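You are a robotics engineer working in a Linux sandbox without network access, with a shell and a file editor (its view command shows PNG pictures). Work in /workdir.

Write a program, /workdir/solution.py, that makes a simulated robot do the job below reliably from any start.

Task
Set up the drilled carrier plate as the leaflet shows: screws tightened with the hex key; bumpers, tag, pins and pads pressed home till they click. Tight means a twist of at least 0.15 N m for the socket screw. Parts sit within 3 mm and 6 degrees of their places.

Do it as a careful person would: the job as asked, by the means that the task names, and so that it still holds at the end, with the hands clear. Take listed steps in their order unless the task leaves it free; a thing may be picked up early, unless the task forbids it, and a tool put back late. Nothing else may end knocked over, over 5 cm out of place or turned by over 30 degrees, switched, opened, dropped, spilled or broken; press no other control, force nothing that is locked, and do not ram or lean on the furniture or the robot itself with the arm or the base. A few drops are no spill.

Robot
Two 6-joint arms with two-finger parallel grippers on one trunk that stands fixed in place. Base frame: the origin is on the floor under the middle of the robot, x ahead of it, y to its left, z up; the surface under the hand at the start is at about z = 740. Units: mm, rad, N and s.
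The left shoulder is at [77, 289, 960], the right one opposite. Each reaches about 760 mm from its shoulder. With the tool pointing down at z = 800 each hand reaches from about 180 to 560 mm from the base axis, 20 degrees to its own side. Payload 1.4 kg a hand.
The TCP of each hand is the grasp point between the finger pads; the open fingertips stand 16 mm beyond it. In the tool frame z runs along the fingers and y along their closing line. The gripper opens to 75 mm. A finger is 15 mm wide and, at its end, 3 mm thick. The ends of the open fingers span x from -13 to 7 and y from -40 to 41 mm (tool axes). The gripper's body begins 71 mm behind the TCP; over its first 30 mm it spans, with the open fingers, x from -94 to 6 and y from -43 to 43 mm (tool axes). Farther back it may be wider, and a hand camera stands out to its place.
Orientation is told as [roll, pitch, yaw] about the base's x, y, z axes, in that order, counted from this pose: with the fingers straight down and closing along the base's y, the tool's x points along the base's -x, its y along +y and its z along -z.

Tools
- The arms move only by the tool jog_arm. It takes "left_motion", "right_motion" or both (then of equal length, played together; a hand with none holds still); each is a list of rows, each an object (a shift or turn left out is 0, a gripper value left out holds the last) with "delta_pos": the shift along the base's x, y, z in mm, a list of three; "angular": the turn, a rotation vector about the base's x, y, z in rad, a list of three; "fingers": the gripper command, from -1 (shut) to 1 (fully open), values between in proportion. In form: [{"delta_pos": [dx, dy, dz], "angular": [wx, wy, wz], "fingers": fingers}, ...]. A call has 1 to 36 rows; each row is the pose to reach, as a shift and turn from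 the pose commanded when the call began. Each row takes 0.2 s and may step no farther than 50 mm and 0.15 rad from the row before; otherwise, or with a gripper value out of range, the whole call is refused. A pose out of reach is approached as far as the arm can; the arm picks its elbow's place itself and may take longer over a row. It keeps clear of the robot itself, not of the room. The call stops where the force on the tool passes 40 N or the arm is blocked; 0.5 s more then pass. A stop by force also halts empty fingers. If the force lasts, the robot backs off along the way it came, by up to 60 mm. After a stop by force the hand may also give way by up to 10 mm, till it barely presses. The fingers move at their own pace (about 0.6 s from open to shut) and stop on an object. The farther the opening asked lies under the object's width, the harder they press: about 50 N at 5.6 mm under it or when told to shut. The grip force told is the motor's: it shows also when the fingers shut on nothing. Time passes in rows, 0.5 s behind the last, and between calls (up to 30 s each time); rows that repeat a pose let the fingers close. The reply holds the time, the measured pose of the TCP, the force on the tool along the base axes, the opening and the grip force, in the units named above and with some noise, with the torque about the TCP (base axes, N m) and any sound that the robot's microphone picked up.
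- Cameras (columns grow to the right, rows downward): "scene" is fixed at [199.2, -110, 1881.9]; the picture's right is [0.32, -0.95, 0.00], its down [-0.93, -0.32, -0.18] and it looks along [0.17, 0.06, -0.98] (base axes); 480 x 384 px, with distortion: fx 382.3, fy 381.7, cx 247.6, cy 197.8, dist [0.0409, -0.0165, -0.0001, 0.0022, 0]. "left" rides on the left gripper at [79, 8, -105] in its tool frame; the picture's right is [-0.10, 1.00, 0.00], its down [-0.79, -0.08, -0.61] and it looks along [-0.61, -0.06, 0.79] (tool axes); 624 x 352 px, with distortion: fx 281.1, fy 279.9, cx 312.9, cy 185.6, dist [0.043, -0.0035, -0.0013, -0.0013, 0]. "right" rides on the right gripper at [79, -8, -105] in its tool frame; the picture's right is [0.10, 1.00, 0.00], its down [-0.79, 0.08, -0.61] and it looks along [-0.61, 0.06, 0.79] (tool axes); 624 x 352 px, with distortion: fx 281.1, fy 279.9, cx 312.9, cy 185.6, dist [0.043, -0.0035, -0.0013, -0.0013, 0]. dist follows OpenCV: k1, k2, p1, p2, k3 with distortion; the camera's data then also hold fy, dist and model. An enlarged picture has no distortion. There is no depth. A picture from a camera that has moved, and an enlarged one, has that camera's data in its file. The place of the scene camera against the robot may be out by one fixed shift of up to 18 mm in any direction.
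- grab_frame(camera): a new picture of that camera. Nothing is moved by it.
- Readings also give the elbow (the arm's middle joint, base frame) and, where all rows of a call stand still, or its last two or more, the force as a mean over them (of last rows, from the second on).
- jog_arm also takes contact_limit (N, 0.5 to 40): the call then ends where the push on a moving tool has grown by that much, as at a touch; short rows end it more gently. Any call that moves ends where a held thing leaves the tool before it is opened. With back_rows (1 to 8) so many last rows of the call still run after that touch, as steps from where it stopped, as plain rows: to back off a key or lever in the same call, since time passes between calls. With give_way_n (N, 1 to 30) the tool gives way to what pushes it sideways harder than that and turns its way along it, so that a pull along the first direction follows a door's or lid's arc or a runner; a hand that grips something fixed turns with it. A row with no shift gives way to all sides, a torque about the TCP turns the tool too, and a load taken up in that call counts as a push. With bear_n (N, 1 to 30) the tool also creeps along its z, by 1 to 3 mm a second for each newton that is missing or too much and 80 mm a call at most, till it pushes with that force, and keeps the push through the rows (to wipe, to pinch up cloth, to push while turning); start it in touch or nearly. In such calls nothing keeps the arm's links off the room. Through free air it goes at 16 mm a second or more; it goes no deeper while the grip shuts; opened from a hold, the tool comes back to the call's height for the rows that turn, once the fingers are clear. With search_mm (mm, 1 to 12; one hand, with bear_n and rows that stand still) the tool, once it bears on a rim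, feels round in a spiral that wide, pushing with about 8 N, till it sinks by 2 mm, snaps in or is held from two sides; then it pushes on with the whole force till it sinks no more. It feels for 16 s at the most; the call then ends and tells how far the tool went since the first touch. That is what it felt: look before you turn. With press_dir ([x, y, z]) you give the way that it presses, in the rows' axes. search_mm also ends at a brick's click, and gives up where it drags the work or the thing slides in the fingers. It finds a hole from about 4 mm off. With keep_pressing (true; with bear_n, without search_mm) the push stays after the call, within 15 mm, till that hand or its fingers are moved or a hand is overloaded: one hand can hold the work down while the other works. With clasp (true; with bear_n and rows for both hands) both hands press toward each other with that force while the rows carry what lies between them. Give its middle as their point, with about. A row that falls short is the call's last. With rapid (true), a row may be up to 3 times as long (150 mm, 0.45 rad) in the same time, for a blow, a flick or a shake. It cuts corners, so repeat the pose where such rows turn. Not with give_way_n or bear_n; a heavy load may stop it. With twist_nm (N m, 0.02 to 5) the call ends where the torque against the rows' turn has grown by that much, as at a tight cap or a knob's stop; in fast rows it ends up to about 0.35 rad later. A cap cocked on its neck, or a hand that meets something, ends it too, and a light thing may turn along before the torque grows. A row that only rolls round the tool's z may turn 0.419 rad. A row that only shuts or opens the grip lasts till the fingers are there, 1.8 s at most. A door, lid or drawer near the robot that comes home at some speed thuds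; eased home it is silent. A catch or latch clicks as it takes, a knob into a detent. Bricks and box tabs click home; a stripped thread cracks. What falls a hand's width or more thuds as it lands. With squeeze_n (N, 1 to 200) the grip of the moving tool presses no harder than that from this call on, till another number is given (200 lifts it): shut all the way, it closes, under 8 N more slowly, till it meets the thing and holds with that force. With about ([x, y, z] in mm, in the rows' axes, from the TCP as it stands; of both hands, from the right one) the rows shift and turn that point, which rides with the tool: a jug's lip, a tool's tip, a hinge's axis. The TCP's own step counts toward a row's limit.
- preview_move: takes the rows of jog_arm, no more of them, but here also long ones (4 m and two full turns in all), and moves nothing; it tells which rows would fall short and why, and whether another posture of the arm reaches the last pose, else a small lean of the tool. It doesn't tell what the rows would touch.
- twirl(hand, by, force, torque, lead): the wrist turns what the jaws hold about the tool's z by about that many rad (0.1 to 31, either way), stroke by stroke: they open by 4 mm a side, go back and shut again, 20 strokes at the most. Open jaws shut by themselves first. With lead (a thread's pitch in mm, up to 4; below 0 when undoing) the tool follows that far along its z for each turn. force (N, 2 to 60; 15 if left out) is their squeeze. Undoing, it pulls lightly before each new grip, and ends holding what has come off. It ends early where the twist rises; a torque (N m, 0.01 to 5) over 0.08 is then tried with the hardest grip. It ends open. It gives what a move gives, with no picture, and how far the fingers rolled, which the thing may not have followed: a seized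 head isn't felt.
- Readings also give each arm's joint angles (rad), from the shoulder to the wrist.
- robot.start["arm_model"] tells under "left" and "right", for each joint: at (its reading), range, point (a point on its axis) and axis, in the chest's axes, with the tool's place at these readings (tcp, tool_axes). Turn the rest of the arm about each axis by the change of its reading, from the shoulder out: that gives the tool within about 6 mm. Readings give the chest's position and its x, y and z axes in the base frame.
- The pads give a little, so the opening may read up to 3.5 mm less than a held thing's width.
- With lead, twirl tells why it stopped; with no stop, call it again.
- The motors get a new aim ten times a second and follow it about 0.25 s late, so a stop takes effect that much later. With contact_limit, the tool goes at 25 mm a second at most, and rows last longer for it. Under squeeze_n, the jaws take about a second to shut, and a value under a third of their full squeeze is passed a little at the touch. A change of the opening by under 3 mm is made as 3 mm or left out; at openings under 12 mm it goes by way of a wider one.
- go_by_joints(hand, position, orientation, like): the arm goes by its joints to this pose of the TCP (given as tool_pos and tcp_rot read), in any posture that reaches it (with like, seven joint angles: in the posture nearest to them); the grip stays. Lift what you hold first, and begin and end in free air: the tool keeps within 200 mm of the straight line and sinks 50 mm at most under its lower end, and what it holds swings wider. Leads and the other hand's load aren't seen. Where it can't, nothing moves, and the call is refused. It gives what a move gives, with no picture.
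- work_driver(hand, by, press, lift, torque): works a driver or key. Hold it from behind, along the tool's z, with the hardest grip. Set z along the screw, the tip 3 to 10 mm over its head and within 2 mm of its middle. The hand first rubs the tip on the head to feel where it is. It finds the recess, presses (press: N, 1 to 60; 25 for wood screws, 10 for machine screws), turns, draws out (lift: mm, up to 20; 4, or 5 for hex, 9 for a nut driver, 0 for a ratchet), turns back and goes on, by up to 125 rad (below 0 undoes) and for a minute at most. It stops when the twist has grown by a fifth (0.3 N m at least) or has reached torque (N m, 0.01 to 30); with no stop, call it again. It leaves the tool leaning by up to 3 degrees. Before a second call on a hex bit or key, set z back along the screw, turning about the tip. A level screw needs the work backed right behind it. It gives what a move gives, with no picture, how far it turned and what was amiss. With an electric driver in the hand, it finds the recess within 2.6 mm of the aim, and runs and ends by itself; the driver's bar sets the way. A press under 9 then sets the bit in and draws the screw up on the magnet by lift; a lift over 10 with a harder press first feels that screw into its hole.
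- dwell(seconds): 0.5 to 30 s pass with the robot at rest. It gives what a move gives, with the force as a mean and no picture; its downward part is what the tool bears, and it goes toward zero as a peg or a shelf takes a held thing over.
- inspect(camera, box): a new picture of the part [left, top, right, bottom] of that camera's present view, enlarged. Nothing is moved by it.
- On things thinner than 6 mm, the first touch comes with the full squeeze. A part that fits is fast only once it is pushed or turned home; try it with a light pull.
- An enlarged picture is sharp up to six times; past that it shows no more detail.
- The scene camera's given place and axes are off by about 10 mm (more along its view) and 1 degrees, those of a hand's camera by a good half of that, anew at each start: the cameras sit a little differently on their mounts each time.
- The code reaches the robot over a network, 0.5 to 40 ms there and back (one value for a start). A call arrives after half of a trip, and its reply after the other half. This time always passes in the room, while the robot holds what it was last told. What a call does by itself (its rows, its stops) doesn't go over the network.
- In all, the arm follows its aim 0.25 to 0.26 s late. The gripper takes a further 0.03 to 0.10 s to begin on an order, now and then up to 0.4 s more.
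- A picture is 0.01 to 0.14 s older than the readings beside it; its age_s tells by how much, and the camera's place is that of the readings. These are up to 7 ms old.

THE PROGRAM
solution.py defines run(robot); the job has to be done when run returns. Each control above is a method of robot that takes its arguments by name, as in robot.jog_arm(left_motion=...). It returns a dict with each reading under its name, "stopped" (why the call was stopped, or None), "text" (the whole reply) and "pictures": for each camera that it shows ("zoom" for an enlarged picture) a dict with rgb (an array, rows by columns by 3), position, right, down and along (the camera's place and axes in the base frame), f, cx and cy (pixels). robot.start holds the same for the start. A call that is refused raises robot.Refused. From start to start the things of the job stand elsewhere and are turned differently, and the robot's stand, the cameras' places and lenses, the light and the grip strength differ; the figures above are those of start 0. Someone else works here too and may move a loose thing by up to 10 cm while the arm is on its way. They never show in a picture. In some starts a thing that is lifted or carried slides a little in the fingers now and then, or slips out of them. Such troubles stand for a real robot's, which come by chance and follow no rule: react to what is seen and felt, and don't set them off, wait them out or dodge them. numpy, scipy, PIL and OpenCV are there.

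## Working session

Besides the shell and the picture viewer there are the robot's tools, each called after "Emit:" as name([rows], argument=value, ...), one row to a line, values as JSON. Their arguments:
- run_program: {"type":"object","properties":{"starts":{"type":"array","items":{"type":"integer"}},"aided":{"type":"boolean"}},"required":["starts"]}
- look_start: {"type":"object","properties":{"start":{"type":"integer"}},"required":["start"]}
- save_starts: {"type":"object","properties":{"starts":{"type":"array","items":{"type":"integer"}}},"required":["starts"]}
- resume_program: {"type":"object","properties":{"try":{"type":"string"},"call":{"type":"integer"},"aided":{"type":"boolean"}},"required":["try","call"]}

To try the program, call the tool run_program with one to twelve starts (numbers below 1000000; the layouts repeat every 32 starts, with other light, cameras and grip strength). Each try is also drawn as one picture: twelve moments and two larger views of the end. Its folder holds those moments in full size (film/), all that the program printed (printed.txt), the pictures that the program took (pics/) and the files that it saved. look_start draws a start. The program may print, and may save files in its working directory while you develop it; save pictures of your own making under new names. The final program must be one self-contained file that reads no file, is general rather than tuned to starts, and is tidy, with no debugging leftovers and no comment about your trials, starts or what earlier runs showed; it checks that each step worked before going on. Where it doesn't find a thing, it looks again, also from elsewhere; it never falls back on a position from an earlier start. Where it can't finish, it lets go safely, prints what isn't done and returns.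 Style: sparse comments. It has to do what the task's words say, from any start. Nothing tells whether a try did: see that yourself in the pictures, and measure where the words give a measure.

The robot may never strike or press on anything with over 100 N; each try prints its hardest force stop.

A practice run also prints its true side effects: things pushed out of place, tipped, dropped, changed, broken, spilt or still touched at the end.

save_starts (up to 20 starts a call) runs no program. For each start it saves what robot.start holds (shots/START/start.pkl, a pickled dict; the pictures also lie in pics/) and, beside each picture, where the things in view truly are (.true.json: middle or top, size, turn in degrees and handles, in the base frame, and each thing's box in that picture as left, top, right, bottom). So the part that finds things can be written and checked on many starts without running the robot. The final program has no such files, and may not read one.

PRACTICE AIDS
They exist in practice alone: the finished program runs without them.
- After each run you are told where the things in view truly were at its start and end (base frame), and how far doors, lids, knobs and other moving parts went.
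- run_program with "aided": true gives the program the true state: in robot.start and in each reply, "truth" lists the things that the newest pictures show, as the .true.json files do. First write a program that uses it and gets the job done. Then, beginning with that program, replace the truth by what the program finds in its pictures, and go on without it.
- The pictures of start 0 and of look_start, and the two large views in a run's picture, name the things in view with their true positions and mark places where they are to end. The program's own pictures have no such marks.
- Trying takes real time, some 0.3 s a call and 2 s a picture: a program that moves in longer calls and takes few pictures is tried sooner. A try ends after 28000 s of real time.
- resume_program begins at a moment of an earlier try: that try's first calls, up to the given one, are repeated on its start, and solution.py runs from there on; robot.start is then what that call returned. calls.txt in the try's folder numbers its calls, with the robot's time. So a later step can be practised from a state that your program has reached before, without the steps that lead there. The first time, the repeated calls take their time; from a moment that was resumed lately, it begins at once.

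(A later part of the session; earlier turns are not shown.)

```bash
cd /workdir; ls; wc src/*.py dev/*.py
```

```text
dev
pics
runs
shots
solution.py
src
start0
v
    99    283   2055 src/a_geom.py
   311   2184  16081 src/b_shapes.py
   186   1323   9838 src/c_vision.py
   315   1984  15920 src/d_arm.py
    69    375   2968 src/e_plate.py
   247   1663  14007 src/f_world.py
   344   2484  18375 src/g_plan.py
   181   1085   9209 src/h_moves.py
   166    968   8717 src/i_hands.py
   126    840   7407 src/j_fit.py
   154   1084   8864 src/k_screws.py
   188    914   9104 src/l_job.py
    65    190   3541 dev/base.py
    29     91   1840 dev/cal0.py
    43    101   2222 dev/drive.py
    34    106   1933 dev/drive_ins.py
    60    444   3681 dev/e1.py
   214   1444  12362 dev/e2.py
    30    222   1871 dev/e3.py
   148    964   8562 dev/e4.py
    60    378   3309 dev/e5.py
     5     27    417 dev/ed.py
    62    162   3455 dev/ex5.py
    15     34   1126 dev/fing.py
    53    253   3723 dev/harness.py
    12     26    644 dev/let.py
    65    215   4351 dev/lib.py
    21     60   1449 dev/pfit.py
    12     47    942 dev/plot.py
     7     45    447 dev/show.py
    17     24    836 dev/t1.py
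    18     33   1040 dev/t10.py
    58    167   3011 dev/t11.py
    18     50    958 dev/t12.py
    13     38    573 dev/t13.py
     7     15    415 dev/t14.py
     6     13    297 dev/t15.py
    23     88   1497 dev/t2.py
    12     49    741 dev/t20.py
    10     25    543 dev/t21.py
     5     11    166 dev/t22.py
    28     97   1956 dev/t23.py
    18     70   1439 dev/t24.py
    11     41    743 dev/t25.py
    30     89   1593 dev/t26.py
    16    112   1569 dev/t27.py
    10     32    411 dev/t28.py
    21     45   1259 dev/t3.py
    36    173   2339 dev/t30.py
    11     31    625 dev/t31.py
    15     25    713 dev/t4.py
    52    145   3975 dev/t40.py
    16     78   1211 dev/t41.py
    31    139   1694 dev/t42.py
    62    168   4432 dev/t5.py
    12     34    626 dev/t50.py
    11     30    657 dev/t51.py
    15     32    700 dev/t52.py
    28     85   1617 dev/t53.py
     5     15    441 dev/t54.py
    13     68    804 dev/t55.py
     7     19    494 dev/t56.py
     9     27    364 dev/t6.py
    28     81   1438 dev/t60.py
    12     37    655 dev/t61.py
     8     39    717 dev/t62.py
    16     38    839 dev/t63.py
    26     98   1532 dev/t64.py
    13     41    605 dev/t7.py
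    10     34    509 dev/t8.py
    16     53    722 dev/t9.py
    19     81   1007 dev/util.py
    12     50    736 dev/vw.py
  4125  22616 226919 total
```

```bash
cd /workdir; cat src/l_job.py src/k_screws.py
```

```text
# ---------------------------------------------------------------- the job

class Job(Screwer):
    def loose(self, *kinds):
        return [thing for thing in self.world.all(*kinds) if not thing.home]

    def search(self, spot):
        """Look again round the spot, and farther afield if need be, till every loose thing is accounted for."""
        world, views = self.world, []
        spot = np.r_[spot[:2], world.floor(spot[None])[0] + 10]
        for _ in range(3):
            views += self.look_at(spot, views)
        for thing in self.loose(KEY, *PARTS):
            if norm(thing.middle() - spot) < 160 and all(arm.held is not thing for arm in self.arms):
                fills = [colour_fill(world, view, thing.kind, thing.pose) for view in views if world.coverage(view, thing.middle()[None])[0]]
                if fills and max(fills) < 0.3:
                    world.things.remove(thing)
        world.find_missing(views)
        note('search', spot, [kind.name for kind in world.missing()], [(t.kind.name, t.middle(), t.fill) for t in self.loose(KEY, *PARTS) if norm(t.middle() - spot) < 160])
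        if world.missing() or any(thing.fill < 0.5 for thing in self.loose(KEY, *PARTS) if norm(thing.middle() - spot) < 160):
            self.stock_take(views)

    def find_plate_again(self):
        world, views = self.world, []
        for _ in range(3):
            views += self.look_at(world.plate[:3, 3], views)
        found = find_plate(views)
        if found:
            moved = level(found.pose, PLATE_TOP) @ inv(world.plate)
            world.plate = moved @ world.plate
            for thing in world.all(*PARTS):
                thing.pose = moved @ thing.pose if thing.home else thing.pose
        world.things = [thing for thing in world.things if thing.kind is not BLOCK] + (world.find_fixture(views, BLOCK) or world.all(BLOCK))

    def recover(self, trouble):
        """Get the hands clear after a mishap and find out where things now are."""
        self.link.call('dwell', seconds=0.7)
        lost, spot = getattr(trouble, 'thing', None), None
        for arm in self.arms:
            if arm.has_lost():
                lost, arm.held.pose, arm.held = arm.held, arm.pose() @ arm.grip, None
            if not arm.held and self.link.reply[arm.name + '_finger_force'] > 3:
                arm.fingers(min(75, arm.width() + 10))
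            if isinstance(trouble, Stopped) and not is_parked(arm):
                spot = arm.pose()[:3, 3]
        for arm in sorted(self.arms, key=lambda arm: arm.held is not None):
            self.park(arm)
        if lost:
            spot = lost.middle()
            self.world.things.remove(lost)
            for seat in itertools.chain(*self.steps):
                seat.thing = None if seat.thing is lost else seat.thing
        if isinstance(trouble, Astray):
            self.find_plate_again()
        if spot is not None:
            self.search(spot)

    def persist(self, action, *arguments, tries=5):
        for _ in range(tries):
            try:
                action(*arguments)
                return True
            except (Trouble, ValueError, IndexError) as trouble:
                print(f'{trouble}')
                note('trouble', trouble)
                with contextlib.suppress(Trouble):
                    self.recover(trouble)
        for arm in self.arms:
            if arm.held:
                self.put_aside(arm)
        return False

    def put_aside(self, arm):
        """Lay down what the hand holds."""
        thing, room = arm.held, Room(self.world, arm.held)
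        legs = [Leg(arm, inv(arm.grip), arm.span, 0)]
        options = [option for pose in resting_poses(self.world, room, thing.kind, thing.kind.rests) for option in setdowns(room, thing.kind, pose, legs)]
        with contextlib.suppress(Trouble):
            if options:
                tool = min(options, key=lambda option: option[0])[2]
                self.set_down(arm, tool @ arm.grip, tool)

    def follow_route(self, thing, legs):
        """Carry the thing along its legs; False if it comes to sit in the fingers otherwise than planned."""
        for leg in legs:
            if leg.aloft:
                self.hand_over(thing, leg)
            elif leg.take is not None:
                if leg.before:
                    self.set_down(leg.before.arm, leg.leave @ inv(leg.before.grasp), leg.leave)
                self.pick(thing, leg)
            axis = np.outer((0, thing.kind.height), EZ)
            if norm(apply(leg.arm.grip, axis) - apply(inv(leg.grasp), axis), axis=1).max() > 3 + 0.03 * thing.kind.height:
                return False
        return True

    def fetch(self, seats):
        """Get a part for one of these seats into a hand that can fit it; returns the arm, the seat and the tool pose there."""
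        kind = seats[0].kind
        if not self.loose(kind):
            self.stock_take([])
        for _ in range(5):
            things = [arm.held for arm in self.arms if arm.held] or sorted(self.loose(kind), key=lambda thing: (
                -self.world.floor(thing.middle()[None])[0], min(norm(thing.middle() - base) for base in BASES.values())))
            thing, route = next(((thing, route) for thing in things for route in [plan_route(self.world, self.arms, thing, seats)] if route), (None, None))
            if route:
                _, legs, seat, tool = route
                note('=====', seat.name, kind.name, [(l.arm.name, l.aloft, l.width, round(np.degrees(angle(l.take[:3, 2], -EZ)))) for l in legs if l.take is not None], 'lean', np.degrees(angle(tool[:3, 2], -EZ)), route[0], 't', self.link.reply['t'])
                if self.follow_route(thing, legs):
                    return legs[-1].arm, seat, tool
            elif any(arm.held for arm in self.arms):
                self.put_aside(self.arms[self.arms[0].held is None])
            elif not any(self.draw_near(thing) for thing in things):
                break
        raise Trouble(f'no {kind.name} can be brought to its place')

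    def draw_near(self, thing):
        return False

    def fit_one(self, seats):
        seat, arm = next((seat for seat in seats if seat.thing), None), None
        if not seat:
            arm, seat, tool = self.fetch(seats)
            self.enter(arm, seat, tool)
            self.press(arm, seat, tool)
        self.confirm(seat, arm)

    def return_key(self, stand):
        """Stand the key in its block again."""
        if self.loose(KEY) or not self.world.all(KEY):
            arm, _, tool = self.fetch([stand])
            self.enter(arm, stand, tool)
            arm.line(self.aim(arm, stand.pose, tool, -1), step=8, learn=0)
            arm.held.pose, arm.held.home = stand.pose, True
            self.let_go(arm)
            self.rise(arm, 30)
            self.examine(arm, self.world.all(KEY)[0], 2.5)

    def use_key(self, stand, seats):
        """Tighten those of the screws that are not yet tight."""
        arm = next((arm for arm in self.arms if arm.held), None)
        if not arm:
            keys = self.world.all(KEY)
            if not keys or keys[0].pose[2, 2] < 0.97:
                self.return_key(stand)
            arm = self.take_key(self.world.all(KEY)[0], seats)
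        for seat in seats:
            if not seat.tight:
                self.tighten(arm, seat)
                seat.tight = True

    def tighten_screws(self, seats):
        seats = [seat for seat in seats if seat.done and self.persist(self.run_down, seat, tries=3)]
        keys, blocks = self.world.all(KEY), self.world.all(BLOCK)
        if seats and keys and blocks:
            stand = KeyStand(self.world, keys[0])
            self.persist(self.use_key, stand, seats)
            if not self.persist(self.return_key, stand):
                print('Not done: the hex key is not back in its block.')

    def work(self):
        for step in self.steps:
            for kind in dict.fromkeys(seat.kind for seat in step):
                seats = [seat for seat in step if seat.kind is kind and not seat.done and (not seat.under or seat.under.done)]
                while seats:
                    if not self.persist(self.fit_one, seats):
                        seats.remove(next((seat for seat in seats if seat.thing), seats[0]))
                    seats = [seat for seat in seats if not seat.done]
                    note('hook', 'seat', self)
            if step[0].kind is SCREW:
                self.tighten_screws(step)
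                note('hook', 'screws', self)

    def run(self):
        try:
            self.survey()
        except Trouble as trouble:
            print(f'Nothing is done: {trouble}.')
            return
        self.steps = make_steps(self.world)
        note('hook', 'survey', self)
        self.work()
        for arm in self.arms:
            self.persist(self.park, arm, tries=2)
        undone = [f'{seat.kind.name} at {seat.name}' for seat in itertools.chain(*self.steps) if not seat.done or seat.kind is SCREW and not seat.tight]
        print('Not done: ' + ', '.join(undone) + '.' if undone else 'The plate is set up.')


# ---------------------------------------------------------------- the screws

PITCH, SCREW_TRAVEL, SOCKET_DEPTH, TIGHT = 1.25, 6.5, 4.0, 0.45


def widest_turn(arm, room, pivot, grasp, cloud):
    """The first and last angle of the longest clockwise turn about the pivot's z that the arm can make with this grasp."""
    tools = pivot @ spins(72) @ grasp
    good = (joint_slack(arm.rough(tools)) > 0.12) & (joint_slack(arm.rough(shift(0, 0, 20) @ tools)) > 0.04)
    good[good] = room.lack(tools[good], cloud) <= 0
    runs = [np.argmin(np.r_[np.roll(good[::-1], i + 1), False]) for i in range(72)]
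    first = int(np.argmax(runs))
    return first * np.pi / 36, (first - runs[first] + 1) * np.pi / 36


def head_grasp(lean):
    """A grasp of a screw's head that keeps the fingers above its underside."""
    R = ry(-lean) @ DOWN
    return frame(R, (-6.25 * max(0, 1 - lean / 0.7), 0, 27.3) - R @ (6, 0, 16))


def turning(arm, pivot, grasp, first, last, sink=0.0):
    """Joint angles that turn the hand about the pivot's z, sinking by so much."""
    return [arm.solve(pivot @ frame(rz(first + s * (last - first)), (0, 0, -s * sink)) @ grasp)
            for s in np.linspace(0, 1, int(abs(last - first) / 0.1) + 2)[1:]]


def key_grasp(lean):
    """A grasp of the key's handle by its ends."""
    R = ry(-lean) @ DOWN
    return frame(R, (KEY_LENGTH - 11) * EZ - R @ (-1.5, 0, 7.5))


def socket(screw_seat):
    x, y, z = screw_seat.local[:3, 3]
    return Seat(screw_seat.world, f'the {screw_seat.name} screw', KEY, x, y, z + SCREW.height - SOCKET_DEPTH, SOCKET_DEPTH, under=screw_seat)


class Screwer(Fitter):
    def screw_height(self, arm, seat, doubt):
        """Look how high the screw stands over the place where its thread takes."""
        screw = seat.thing
        views = [arm.look() for _ in range(int(doubt > 1))] + [arm.look(around(seat.under.thing, seat.under.pose, 3 + doubt))]
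        self.align(arm, seat, views, doubt)
        found = fit(screw.shape, screw.pose, [(views[-1], views[-1].pose)], [0.2, 0.2, doubt, 0.004, 0.004, 1e-3], screw.pose @ shift(0, 0, 29),
                    self.world.blockers(screw), colour='black')
        note('view', views[-1], 'screw', 'screw', found.pose)
        note('screw', found.score, found.count, apply(inv(seat.pose) @ found.pose, (0, 0, 29)) - (0, 0, 29))
        if found.score < 0.3:
            raise Trouble(f'the {seat.name} screw is not seen in its hole')
        return apply(inv(seat.pose), found.pose[:3, 3])[2]

    def stroke(self, arm, screw, grasp, first, span):
        """Pinch the head lightly, turn it, let go and turn back."""
        pivot, sink = screw.pose, span * PITCH / (2 * np.pi)
        arm.line(pivot @ frame(rz(first)) @ grasp, step=8)
        arm.settle(pivot @ frame(rz(first)) @ grasp, 1.4, (0, 0, 14), 2)
        note('at head', apply(inv(pivot) @ arm.pose() @ inv(grasp), (0, 0, 30)) - (0, 0, 30))
        arm.fingers(0, 6)
        note('pinched', arm.width(), self.link.reply[arm.name + '_finger_force'])
        with contextlib.suppress(Stopped):
            arm.follow(turning(arm, pivot, grasp, first, first - span, sink), learn=0, press=1.0, turn=0.14)
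        note('turned', apply(inv(pivot) @ arm.pose() @ inv(grasp), (0, 0, 30)) - (0, 0, 30), arm.width())
        arm.follow([arm.goal], learn=0, width=27)
        reached = first - span + wrap(heading((inv(pivot) @ arm.pose() @ inv(grasp))[:3, 0]) - first + span)
        arm.follow(turning(arm, shift(0, 0, 1.5) @ pivot, grasp, reached, first), turn=0.14)

    def run_down(self, seat):
        """Spin the screw in by hand until a last quarter turn is left for the key."""
        screw, room, options = seat.thing, Room(self.world, seat.thing), []
        for arm, lean in itertools.product(self.arms, np.radians([5, 15, 25, 35, 45])):
            first, last = widest_turn(arm, room, seat.pose @ shift(0, 0, -SCREW_TRAVEL), head_grasp(lean), hand_cloud(arm, 27, stroke=14))
            options.append((min(first - last, 3.4) - 0.5 * lean, arm, head_grasp(lean), first, last))
        _, arm, grasp, first, last = max(options, key=lambda option: option[0])
        span = min(first - last, 3.4)
        first = (first + last + span) / 2
        note('run down', arm.name, np.degrees([angle(grasp[:3, 2], -EZ), first, span]))
        if span < 0.5:
            raise Trouble(f'there is no room to turn the {seat.name} screw')
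        self.travel(arm, shift(0, 0, 14) @ screw.pose @ frame(rz(first)) @ grasp, 27)
        self.screw_height(arm, seat, 2.5)
        arm.line(shift(0, 0, 3) @ screw.pose @ frame(rz(first)) @ grasp, step=8)
        start = self.screw_height(arm, seat, 1.0)
        bias = start if abs(start) < 0.9 else 0
        gaps, patience = [SCREW_TRAVEL + start - bias], int(9 / span) + 2
        while gaps[-1] > 0.4 and (len(gaps) < patience or gaps[-patience] - gaps[-1] > 0.3):
            self.stroke(arm, screw, grasp, first, min(span, 2 * np.pi * (gaps[-1] - 0.3) / PITCH))
            gaps.append(SCREW_TRAVEL + self.screw_height(arm, seat, 1.0) - bias)
            screw.pose = seat.pose @ shift(0, 0, gaps[-1] - SCREW_TRAVEL)
        self.rise(arm)
        note('gaps', np.array(gaps))
        if gaps[-1] > 1.3:
            raise Trouble(f'the {seat.name} screw does not run in')
        seat.local = inv(seat.root) @ screw.pose

    def take_key(self, key, seats):
        """Draw the key from its block, in the grasp that leaves most room to turn it on the screws."""
        room, options = Room(self.world, key), []
        for arm, lean, flip in itertools.product(self.arms, np.radians([10, 18, 26, 33, 39, 45]), spins(2)):
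            grasp = key_grasp(lean)
            take = key.pose @ flip @ grasp
            cost = pose_costs(arm, room, take[None, None], np.array([72]), 3)[0, 0] + reach_cost(arm, shift(0, 0, 12) @ take)
            if np.isfinite(cost):
                spans = [np.subtract(*widest_turn(arm, room, socket(seat).pose, grasp, hand_cloud(arm, 72))) for seat in seats]
                options.append((min(*spans, 2) - 0.2 * cost - lean, Leg(arm, grasp, 72, cost, take)))
        if not options:
            raise Trouble('the hex key is out of reach')
        leg = max(options, key=lambda option: option[0])[1]
        note('key', leg.arm.name, np.degrees(angle(leg.take[:3, 2], -EZ)))
        self.pick(key, leg)
        key.home = False
        self.rise(leg.arm)
        return leg.arm

    def tighten(self, arm, screw_seat):
        """Set the key in the screw and turn it, setting it again as often as needed, till the twist no longer moves it."""
        seat = socket(screw_seat)
        first, last = widest_turn(arm, Room(self.world, arm.held), seat.pose, inv(arm.grip), hand_cloud(arm, 72))
        turn = first = min(first, (first + last) / 2 + 1.4)
        note('tighten', np.degrees([first, last]))

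        def at(turn, height):
            return seat.pose @ frame(rz(turn), (0, 0, height)) @ inv(arm.grip)

        self.travel(arm, at(turn, seat.entry + 14))
        if not (self.sight(arm, seat, 2.0) or self.sight(arm, seat, 5.0)):
            raise Astray(f'{seat.name} is not seen')
        for _ in range(24):
            arm.line(at(turn, seat.entry + 3), step=8)
            self.sight(arm, seat, 1.0)
            arm.settle(at(turn, seat.entry + 3), 0.8, arm.grip[:3, 3], 3)
            note('settled', self.offset(arm, seat))
            arm.line(at(turn, seat.entry - 3), step=3, learn=0)
            note('touch', self.offset(arm, seat))
            begun, still, inside = turn, 0, False
            while still < 3 and turn > last and (inside or begun - turn < 1.2):
                arm.bear(at(turn, self.offset(arm, seat)[2]), -5 * EZ, arm.grip[:3, 3], -TIGHT * EZ)
                step = wrap(turn - heading((inv(seat.pose) @ arm.pose() @ arm.grip)[:3, 0]))
                turn, still, inside = turn - step, (still + 1) * (step < 0.01), self.offset(arm, seat)[2] < seat.entry - 2
                note('turn', np.degrees(turn), self.offset(arm, seat), np.degrees((inv(seat.pose) @ arm.pose() @ arm.grip)[:2, 2]), np.array(self.link.reply[arm.name + '_torque']), arm.width(), self.link.heard)
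            self.sight(arm, seat, 1.0)
            note('seen', self.offset(arm, seat))
            note('hook', 'turned', self, arm, seat, at, turn, still, inside)
            arm.bear(at(turn, self.offset(arm, seat)[2]), 0 * EZ, arm.grip[:3, 3])
            arm.line(at(turn, seat.entry + 6), step=4, learn=0)
            note('out', self.offset(arm, seat))
            if inside and still == 3:
                return
            back = (first - turn) // (np.pi / 3) * np.pi / 3 if inside else first - turn
            arm.follow(turning(arm, shift(0, 0, seat.entry + 6) @ seat.pose, inv(arm.grip), turn, turn + back))
            turn += back
        raise Trouble(f'the key does not get {seat.name} tight')
```

```bash
cd /workdir; cat src/a_geom.py src/d_arm.py
```

```text
"""Sets up the drilled carrier plate: guides, screws, bumpers, tag, pins, posts and pads. Units: mm, rad, N."""
import contextlib
import functools
import itertools
import re

import cv2
import numpy as np
from scipy.optimize import least_squares
from scipy.spatial import ConvexHull
from scipy.spatial.transform import Rotation

cv2.setNumThreads(1)
norm = np.linalg.norm
EX, EY, EZ = np.eye(3)
DOWN = np.diag([-1.0, 1.0, -1.0])


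# ---------------------------------------------------------------- geometry

def unit(v):
    v = np.asarray(v, float)
    return v / np.maximum(norm(v, axis=-1, keepdims=True), 1e-9)


def rot(v):
    return cv2.Rodrigues(np.asarray(v, float))[0]


def rotvec(R):
    return Rotation.from_matrix(R[:3, :3]).as_rotvec()


def rx(a):
    c, s = np.cos(a), np.sin(a)
    return np.array([[1, 0, 0], [0, c, -s], [0, s, c]])


def ry(a):
    c, s = np.cos(a), np.sin(a)
    return np.array([[c, 0, s], [0, 1, 0], [-s, 0, c]])


def rz(a):
    c, s = np.cos(a), np.sin(a)
    return np.array([[c, -s, 0], [s, c, 0], [0, 0, 1]])


def frame(R=np.eye(3), p=(0, 0, 0)):
    M = np.eye(4)
    M[:3, :3] = R
    M[:3, 3] = p
    return M


def shift(*p):
    return frame(p=p if len(p) == 3 else p[0])


def inv(M):
    return frame(M[:3, :3].T, -M[:3, :3].T @ M[:3, 3])


def apply(M, P):
    return np.asarray(P, float) @ M[:3, :3].T + M[:3, 3]


def twist(x):
    return frame(rot(x[3:]), x[:3])


def untwist(M):
    return np.r_[M[:3, 3], rotvec(M)]


def angle(a, b):
    return float(np.arccos(np.clip(unit(a) @ unit(b), -1, 1)))


def wrap(a):
    return (a + np.pi) % (2 * np.pi) - np.pi


def swing(a, b):
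    """The smallest rotation that takes direction a to direction b."""
    axis = np.cross(unit(a), unit(b))
    if norm(axis) < 1e-9:
        axis = np.cross(a, EX if abs(unit(a)[0]) < 0.9 else EY)
    return rot(unit(axis) * angle(a, b))


def heading(v):
    return float(np.arctan2(v[1], v[0]))


def circle(x, y, r, n):
    a = np.arange(n) * 2 * np.pi / n
    return np.c_[x + r * np.cos(a), y + r * np.sin(a)]



# ---------------------------------------------------------------- arms

class Trouble(Exception):
    """A step did not work."""


class Stopped(Trouble):
    """A move ended early."""


BASES = {'left': np.array([60.0, 300, 960]), 'right': np.array([60.0, -300, 960])}
UPPER_ARM, FOREARM, FOREARM_RISE = 264.0, np.hypot(245, 60), np.arctan2(60, 245)
JOINT_LOW = np.array([-2.0, -1.536, -1.12, -3.107, -1.536, -2.06])
JOINT_HIGH = np.array([2.0, 2.059, 1.483, -0.035, 1.536, 2.06])
JOINT_AXES = (2, 1, 1, 1, 0, 2)
STIFFNESS = np.array([80.0, 80, 80, 10, 10, 10])
PLAY = np.array([2.2, 0, 0, 0, 1.5, 1.3]) / 1000
FRICTION_LAG = np.array([1.9, 6, 4.5, 4.5, 4.5, 4]) / 1000 + PLAY
MOST_LAG = 0.27
GIVE = np.array([1, 0.75, 0.6, 4.9, 5, 5]) / 1000
SAG = np.array([1.05, 2.5, 6, 4]) / 1000
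LINK_MASSES = ((1.47, (0, 0, 132)), (0.98, (122, 0, 54)), (0.47, (0, 0, -55)), (0.4, (0, 0, -5)), (0.6, (0, 0, -80)))
FLANGE = frame(DOWN, (-44, 0, -166.3))
# Doubt of the reading errors: joint offsets, flex under gravity, twist of the base, twist of the tool.
ERROR_DOUBT = np.r_[[0.04] * 6, 0.0005, 0.0015, 0.002, 0.003, 5, 5, 6, 0.012, 0.012, 0.002, 1.5, 1.5, 2.5, 0.01, 0.01, 0.01]


def links(q):
    frames = [frame(rz(q[0]))]
    for R, p in ((ry(q[1]), (20, 0, 0)), (ry(q[2]), (0, 0, 264)), (ry(q[3]), (245, 0, 60)), (rx(q[4]), (0, 0, -74)),
                 (rz(q[5]), (0, 0, 0))):
        frames.append(frames[-1] @ frame(R, p))
    return frames


def forward(q):
    return links(q)[-1] @ FLANGE


def backward(M):
    """Joint angles for one tool pose or a stack of them, counted from the arm's base."""
    x, z = M[..., :3, 0], M[..., :3, 2]
    w = M[..., :3, 3] - 166.3 * z - 44 * x
    yaw = np.arctan2(w[..., 1], w[..., 0])
    out = np.stack([np.cos(yaw), np.sin(yaw), 0 * yaw], -1)
    side = np.arcsin(np.clip(z[..., 1] * out[..., 0] - z[..., 0] * out[..., 1], -1, 1))
    tilt = np.arctan2((z * out).sum(-1), -z[..., 2])
    r, h = np.hypot(w[..., 0], w[..., 1]) - 20 - 74 * np.sin(tilt), w[..., 2] + 74 * np.cos(tilt)
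    d = np.hypot(r, h)
    shoulder = np.pi / 2 - np.arctan2(h, r) - np.arccos(np.clip((UPPER_ARM ** 2 + d * d - FOREARM ** 2) / (2 * UPPER_ARM * d), -1, 1))
    elbow = np.pi / 2 + FOREARM_RISE - np.arccos(np.clip((UPPER_ARM ** 2 + FOREARM ** 2 - d * d) / (2 * UPPER_ARM * FOREARM), -1, 1))
    ahead = out * np.cos(tilt)[..., None] + EZ * np.sin(tilt)[..., None]
    roll = np.arctan2(-(M[..., :3, 1] * ahead).sum(-1), -(x * ahead).sum(-1))
    return np.stack([yaw, shoulder, elbow, -tilt - shoulder - elbow, side, roll], -1)


def joint_slack(q):
    return np.minimum(q - JOINT_LOW, JOINT_HIGH - q).min(-1)


def joint_torques(q, point, force, torque=(0, 0, 0), upto=6):
    return np.array([(np.cross(point - F[:3, 3], force) / 1000 + torque) @ F[:3, a] * (j < upto)
                     for j, (F, a) in enumerate(zip(links(q), JOINT_AXES))])


def gravity_torques(q):
    frames = links(q)
    moment, mass, torques = np.zeros(3), 0.0, []
    for j in range(5, 0, -1):
        m, p = LINK_MASSES[j - 1]
        moment, mass = moment + m * apply(frames[j], p), mass + m
        lever, axis = moment - mass * frames[j][:3, 3], frames[j][:3, JOINT_AXES[j]]
        torques.append(9.81e-3 * (lever[0] * axis[1] - lever[1] * axis[0]))
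    return np.array(torques[:0:-1])


def between(A, B, s):
    return frame(rot(s * rotvec(B[:3, :3] @ A[:3, :3].T)) @ A[:3, :3], (1 - s) * A[:3, 3] + s * B[:3, 3])


def gap(A, B):
    return norm(A[:3, 3] - B[:3, 3]), norm(rotvec(A[:3, :3] @ B[:3, :3].T))


class Link:
    """The robot, with its latest readings."""

    def __init__(self, robot):
        self.robot, self.reply, self.heard = robot, robot.start, ''

    def call(self, name, **arguments):
        try:
            reply = getattr(self.robot, name)(**arguments)
        except self.robot.Refused as refusal:
            raise Trouble(f'{name} was refused: {refusal}')
        if 'left_tool_pos' in reply:
            self.reply = reply
        self.heard += ' '.join(re.findall('heard:.*', reply['text'].lower()))
        return reply


class Arm:
    """One arm. Poses are true ones in the base frame; joint angles are as the motors read them."""

    def __init__(self, link, name):
        self.link, self.name, self.base = link, name, BASES[name]
        self.mirror = np.array([1, np.sign(self.base[1]), 1])
        self.sent = self.reading()
        self.first = View(link.reply['pictures'][name])
        self.eye = self.mount = inv(self.sent) @ self.first.told
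        self.errors, self.local = np.zeros(len(ERROR_DOUBT)), np.eye(4)
        self.goal = self.motors = self.links = self.command = backward(shift(-self.base) @ self.sent)
        self.side, self.drift, self.skew, self.sightings = np.zeros(6), np.zeros(6), np.zeros(3), []
        self.held = self.grip = self.span = self.wood = None

    def reading(self):
        reply = self.link.reply
        return frame(Rotation.from_euler('xyz', reply[self.name + '_tcp_rot']).as_matrix() @ DOWN, reply[self.name + '_tool_pos'])

    def track(self, reading):
        self.motors = backward(shift(-self.base) @ reading)
        self.links = np.clip(self.links, self.motors - PLAY, self.motors + PLAY)

    def joints(self):
        """Where the links stand, allowing for the play and the give of the gears."""
        return self.links - GIVE * STIFFNESS * (self.command - self.motors)

    def width(self):
        return self.link.reply[self.name + '_grip_width']

    def has_lost(self):
        return self.held is not None and self.width() < max(self.span - 9, 3)

    def hand(self):
        return make_hand(round(self.width() * 2) / 2)

    def model(self, q, errors, torques=None):
        flex = (SAG + errors[6:10]) * (gravity_torques(q) if torques is None else torques)
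        return shift(self.base) @ twist(errors[10:16]) @ forward(q + errors[:6] + np.r_[0, flex, 0]) @ twist(errors[16:])

    def pose(self, q=None):
        return self.local @ self.model(self.joints() if q is None else q, self.errors)

    def rough(self, M):
        """Joint angles for a pose or a stack of poses, leaving out the flex."""
        root = self.local @ shift(self.base) @ twist(self.errors[10:16])
        return backward(inv(root) @ M @ inv(twist(self.errors[16:]))) - self.errors[:6]

    def solve(self, M):
        q = rough = self.rough(M)
        for _ in range(2):
            q = rough - np.r_[0, (SAG + self.errors[6:10]) * gravity_torques(q), 0]
        return q

    def aimed(self, radius, z, bearing, tilt, roll=0.0):
        return frame(rz(bearing) @ ry(-tilt) @ rz(roll) @ DOWN, self.base * (1, 1, 0) + rz(bearing) @ (radius, 0, z))

    def play(self, joints, width=None, **options):
        for start in range(0, len(joints), 36):
            poses = [shift(self.base) @ forward(q) for q in joints[start:start + 36]]
            rows = [{'delta_pos': (M[:3, 3] - self.sent[:3, 3]).tolist(),
                     'angular': rotvec(M[:3, :3] @ self.sent[:3, :3].T).tolist()} for M in poses]
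            if width is not None:
                rows[0]['fingers'] = float(np.clip(width / 37.5 - 1, -1, 1))
            reply = self.link.call('jog_arm', **{self.name + '_motion': rows}, **options)
            self.sent, self.command = poses[-1], joints[start + len(poses) - 1]
            for q in joints[start:start + 36]:
                self.links = np.where(abs(q - self.command) > 0.02, q, self.links)
            self.track(self.reading())
            if reply['stopped'] or 'out of reach' in reply['text']:
                self.sent, self.goal, self.command = self.reading(), self.motors, self.motors
                raise Stopped(reply['stopped'] or 'the arm fell short')

    def glide(self, path, step=35.0, turn=0.12, rest=1, width=None, **options):
        """Command the joints along a path, easing in and out."""
        path = np.array([self.command, *path])
        fine = np.vstack([path[:1]] + [np.linspace(a, b, int(abs(b - a).max() / 0.1) + 2)[1:] for a, b in zip(path, path[1:])])
        poses = [forward(q) for q in fine]
        cost = [max(d / step, a / turn, abs(j).max() / (1.5 * turn), 1e-6)
                for (d, a), j in zip(map(gap, poses, poses[1:]), np.diff(fine, axis=0))]
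        along = np.r_[0, np.cumsum(cost)]
        pace = np.ones(1)
        while pace.sum() < along[-1]:
            count = np.arange(len(pace) + 1)
            pace = np.minimum(1, 0.4 * (1 + np.minimum(count, count[::-1])))
        marks = np.cumsum(pace) / pace.sum() * along[-1]
        rows = np.stack([np.interp(marks, along, column) for column in fine.T], 1)
        self.play([*rows, *[rows[-1]] * rest], width, **options)

    def load(self, q, weight):
        """The joint offsets that carry the held thing."""
        middle = apply(forward(q), apply(self.grip, self.held.shape.middle) if self.held else 14 * EZ)
        return joint_torques(q, middle, weight * EZ) * (1 / STIFFNESS + GIVE)

    def follow(self, path, learn=0.3, press=0.0, **options):
        """Go along a path of joint angles, making up for load and friction; part of the miss is learnt for the next move."""
        rows, start, weight = [], self.joints(), self.held.kind.weight if self.held else 0
        self.drift = self.drift * np.exp(-norm(path[-1] - start) / 0.5)
        for before, q in zip([start, *path], path):
            self.side = np.clip(self.side + (q - before) / 0.002, -1, 1)
            rows.append(q + self.drift + self.side * FRICTION_LAG + self.load(q, weight - press))
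        self.glide(rows, **options)
        self.goal = path[-1]
        note('land', self, start, learn, options)
        self.drift = self.drift + learn * np.clip(self.goal - self.joints(), -0.04, 0.04)

    def line(self, M, step=20.0, **options):
        start = self.pose(self.goal)
        distance, turn = gap(start, M)
        count = int(max(distance / 10, turn / 0.06)) + 1
        path = [self.solve(between(start, M, (i + 1) / count)) for i in range(count)]
        if joint_slack(np.array(path)).min() < 0:
            raise Trouble('a straight move leaves the reach of the arm')
        self.follow(path, step=step, **options)

    def settle(self, M, tolerance=0.5, point=(0, 0, 0), tries=6):
        """Trim the command until this point of the tool stands where pose M puts it."""
        for _ in range(tries):
            miss = (apply(self.pose(), point) - apply(M, point)) * (1, 1, 0.6)
            if norm(miss) < tolerance and gap(self.pose(), M)[1] < 0.012 * max(1, 2 * tolerance):
                break
            self.follow([self.solve(M)], 0.4, step=10)

    def bear(self, M, force, point, torque=(0, 0, 0), step=15.0):
        """Aim at pose M and add the joint offsets that make this point of the tool push with the force."""
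        self.goal = self.solve(M)
        push = joint_torques(self.goal, apply(forward(self.goal), point), force, np.array(torque)) * (1 / STIFFNESS + GIVE)
        push *= min(1, MOST_LAG / max(abs(push).max(), 1e-9))
        self.side = np.clip(self.side + (self.goal + push - self.joints()) / 0.002, -1, 1)
        aim = self.goal + self.drift + self.side * FRICTION_LAG + push
        self.glide([np.clip(aim, JOINT_LOW + 0.02, JOINT_HIGH - 0.02)], step=step, turn=0.08, rest=2)

    def fingers(self, width, squeeze=200):
        self.play([self.command], width, squeeze_n=squeeze)

    def look(self, points=None, least=104):
        """A picture, enlarged to the given points of the room if any."""
        if points is None:
            view = View(self.link.call('grab_frame', camera=self.name)['pictures'][self.name])
        else:
            seen = apply(inv(self.pose() @ self.eye), points)
            seen = np.c_[(seen[:, :2] / np.maximum(seen[:, 2:], 10)).clip(-1.3, 1.3), np.ones(len(seen))]
            uv = cv2.projectPoints(seen, np.zeros(3), np.zeros(3), *self.first.lens)[0][:, 0].clip(0, self.first.size)
            size = self.first.size * min(1, max(least / self.first.size[0], (np.ptp(uv, axis=0) / self.first.size).max()))
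            corner = ((uv.min(0) + uv.max(0) - size) / 2).clip(0, self.first.size - size)
            view = View(self.link.call('inspect', camera=self.name, box=[int(v) for v in (*corner, *(corner + size))])['pictures']['zoom'])
        self.track(shift(-self.skew) @ view.told @ inv(self.mount))
        view.joints, view.motors, view.reading, view.arm, view.hand = self.joints(), self.motors, self.reading(), self, self.hand()
        self.place(view)
        return view

    def place(self, view):
        view.tool = self.pose(view.joints)
        view.pose = view.tool @ self.eye

    def find_fingers(self):
        """Measure where the camera sits on the gripper, from the fingers in its picture."""
        self.link.call('dwell', seconds=0.5)
        view, hand = self.look(), self.hand()
        self.mount = inv(self.reading()) @ view.told
        rough = max((fit(hand, shift(self.mount[:3, 2] * d), [(view, self.mount)], [5, 5, 5, 0.01, 0.01, 0.01], self.mount)
                     for d in (-12, 0, 12)), key=lambda f: f.score)
        if rough.score < 0.65:
            return False
        self.eye = inv(rough.pose) @ self.mount
        shots = [(self.look(apply(self.pose(), box(-5, 5, y - 8, y + 8, -28, 22))), self.mount) for y in (-40, 40)]
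        fine = fit(hand, rough.pose, shots + [(view, self.mount)], [1.5, 1.5, 1.5, 0.008, 0.008, 0.008], search=False)
        self.eye = inv(fine.pose) @ self.mount
        return fine.score > 0.62

    def match_readings(self, views):
        """The poses told with the pictures and with the readings differ by a fixed shift; measure it."""
        A = np.vstack([np.c_[np.eye(3), view.reading[:3, :3]] for view in views] + [0.1 * np.eye(3, 6)])
        x = np.linalg.lstsq(A, np.concatenate([(view.told - view.reading)[:3, 3] for view in views] + [np.zeros(3)]), rcond=None)[0]
        self.skew, self.mount = x[:3], frame(self.mount[:3, :3], x[3:])
        for view in views:
            view.joints = view.joints + backward(shift(-self.base - self.skew) @ view.told @ inv(self.mount)) - view.motors
            self.place(view)

    def viewing(self, spot, R, distance, ray=(0, -0.25, 1)):
        """The tool pose of orientation R from which the camera sees the spot along this ray."""
        camera = frame(R) @ self.eye
        return frame(R, spot - camera[:3, 3] - distance * camera[:3, :3] @ unit(ray))

    def add_sighting(self, view, found, pivot):
        doubt = 3 * found.cov + np.diag(np.square([0.4, 0.4, 0.4, 0.003, 0.003, 0.003]))
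        self.sightings.append((view.joints, gravity_torques(view.joints), inv(view.pose) @ found.pose @ pivot, inv(pivot),
                               np.linalg.inv(np.linalg.cholesky(doubt))))

    def misfit(self, errors, plate):
        misses = []
        for q, torques, seen, pivot, weight in self.sightings:
            D = pivot @ inv(plate) @ self.model(q, errors, torques) @ self.eye @ seen
            miss = weight @ np.r_[D[:3, 3], (D - D.T)[(2, 0, 1), (1, 2, 0)] / 2]
            misses.append(miss / (1 + miss @ miss / 30) ** 0.25 if len(self.sightings) > 3 else miss)
        return np.concatenate(misses + [errors / ERROR_DOUBT])


def calibrate(arms, plate, fixed=False):
    """Fit the arms' reading errors, and unless fixed the plate's place, to all sightings of the plate."""
    count = len(ERROR_DOUBT)

    def moved(x):
        return plate if fixed else plate @ frame(rz(x[-1]), (x[-3], x[-2], 0))

    def misfit(x):
        return np.concatenate([arm.misfit(x[i * count:(i + 1) * count], moved(x)) for i, arm in enumerate(arms)] + [x[-3:] / 50])

    scale = np.r_[np.tile(ERROR_DOUBT, len(arms)), 10, 10, 0.03]
    x = least_squares(misfit, np.r_[np.concatenate([arm.errors for arm in arms]), 0, 0, 0], x_scale=scale, max_nfev=5).x
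    for i, arm in enumerate(arms):
        arm.errors, arm.local = x[i * count:(i + 1) * count], np.eye(4)
    return moved(x)
```

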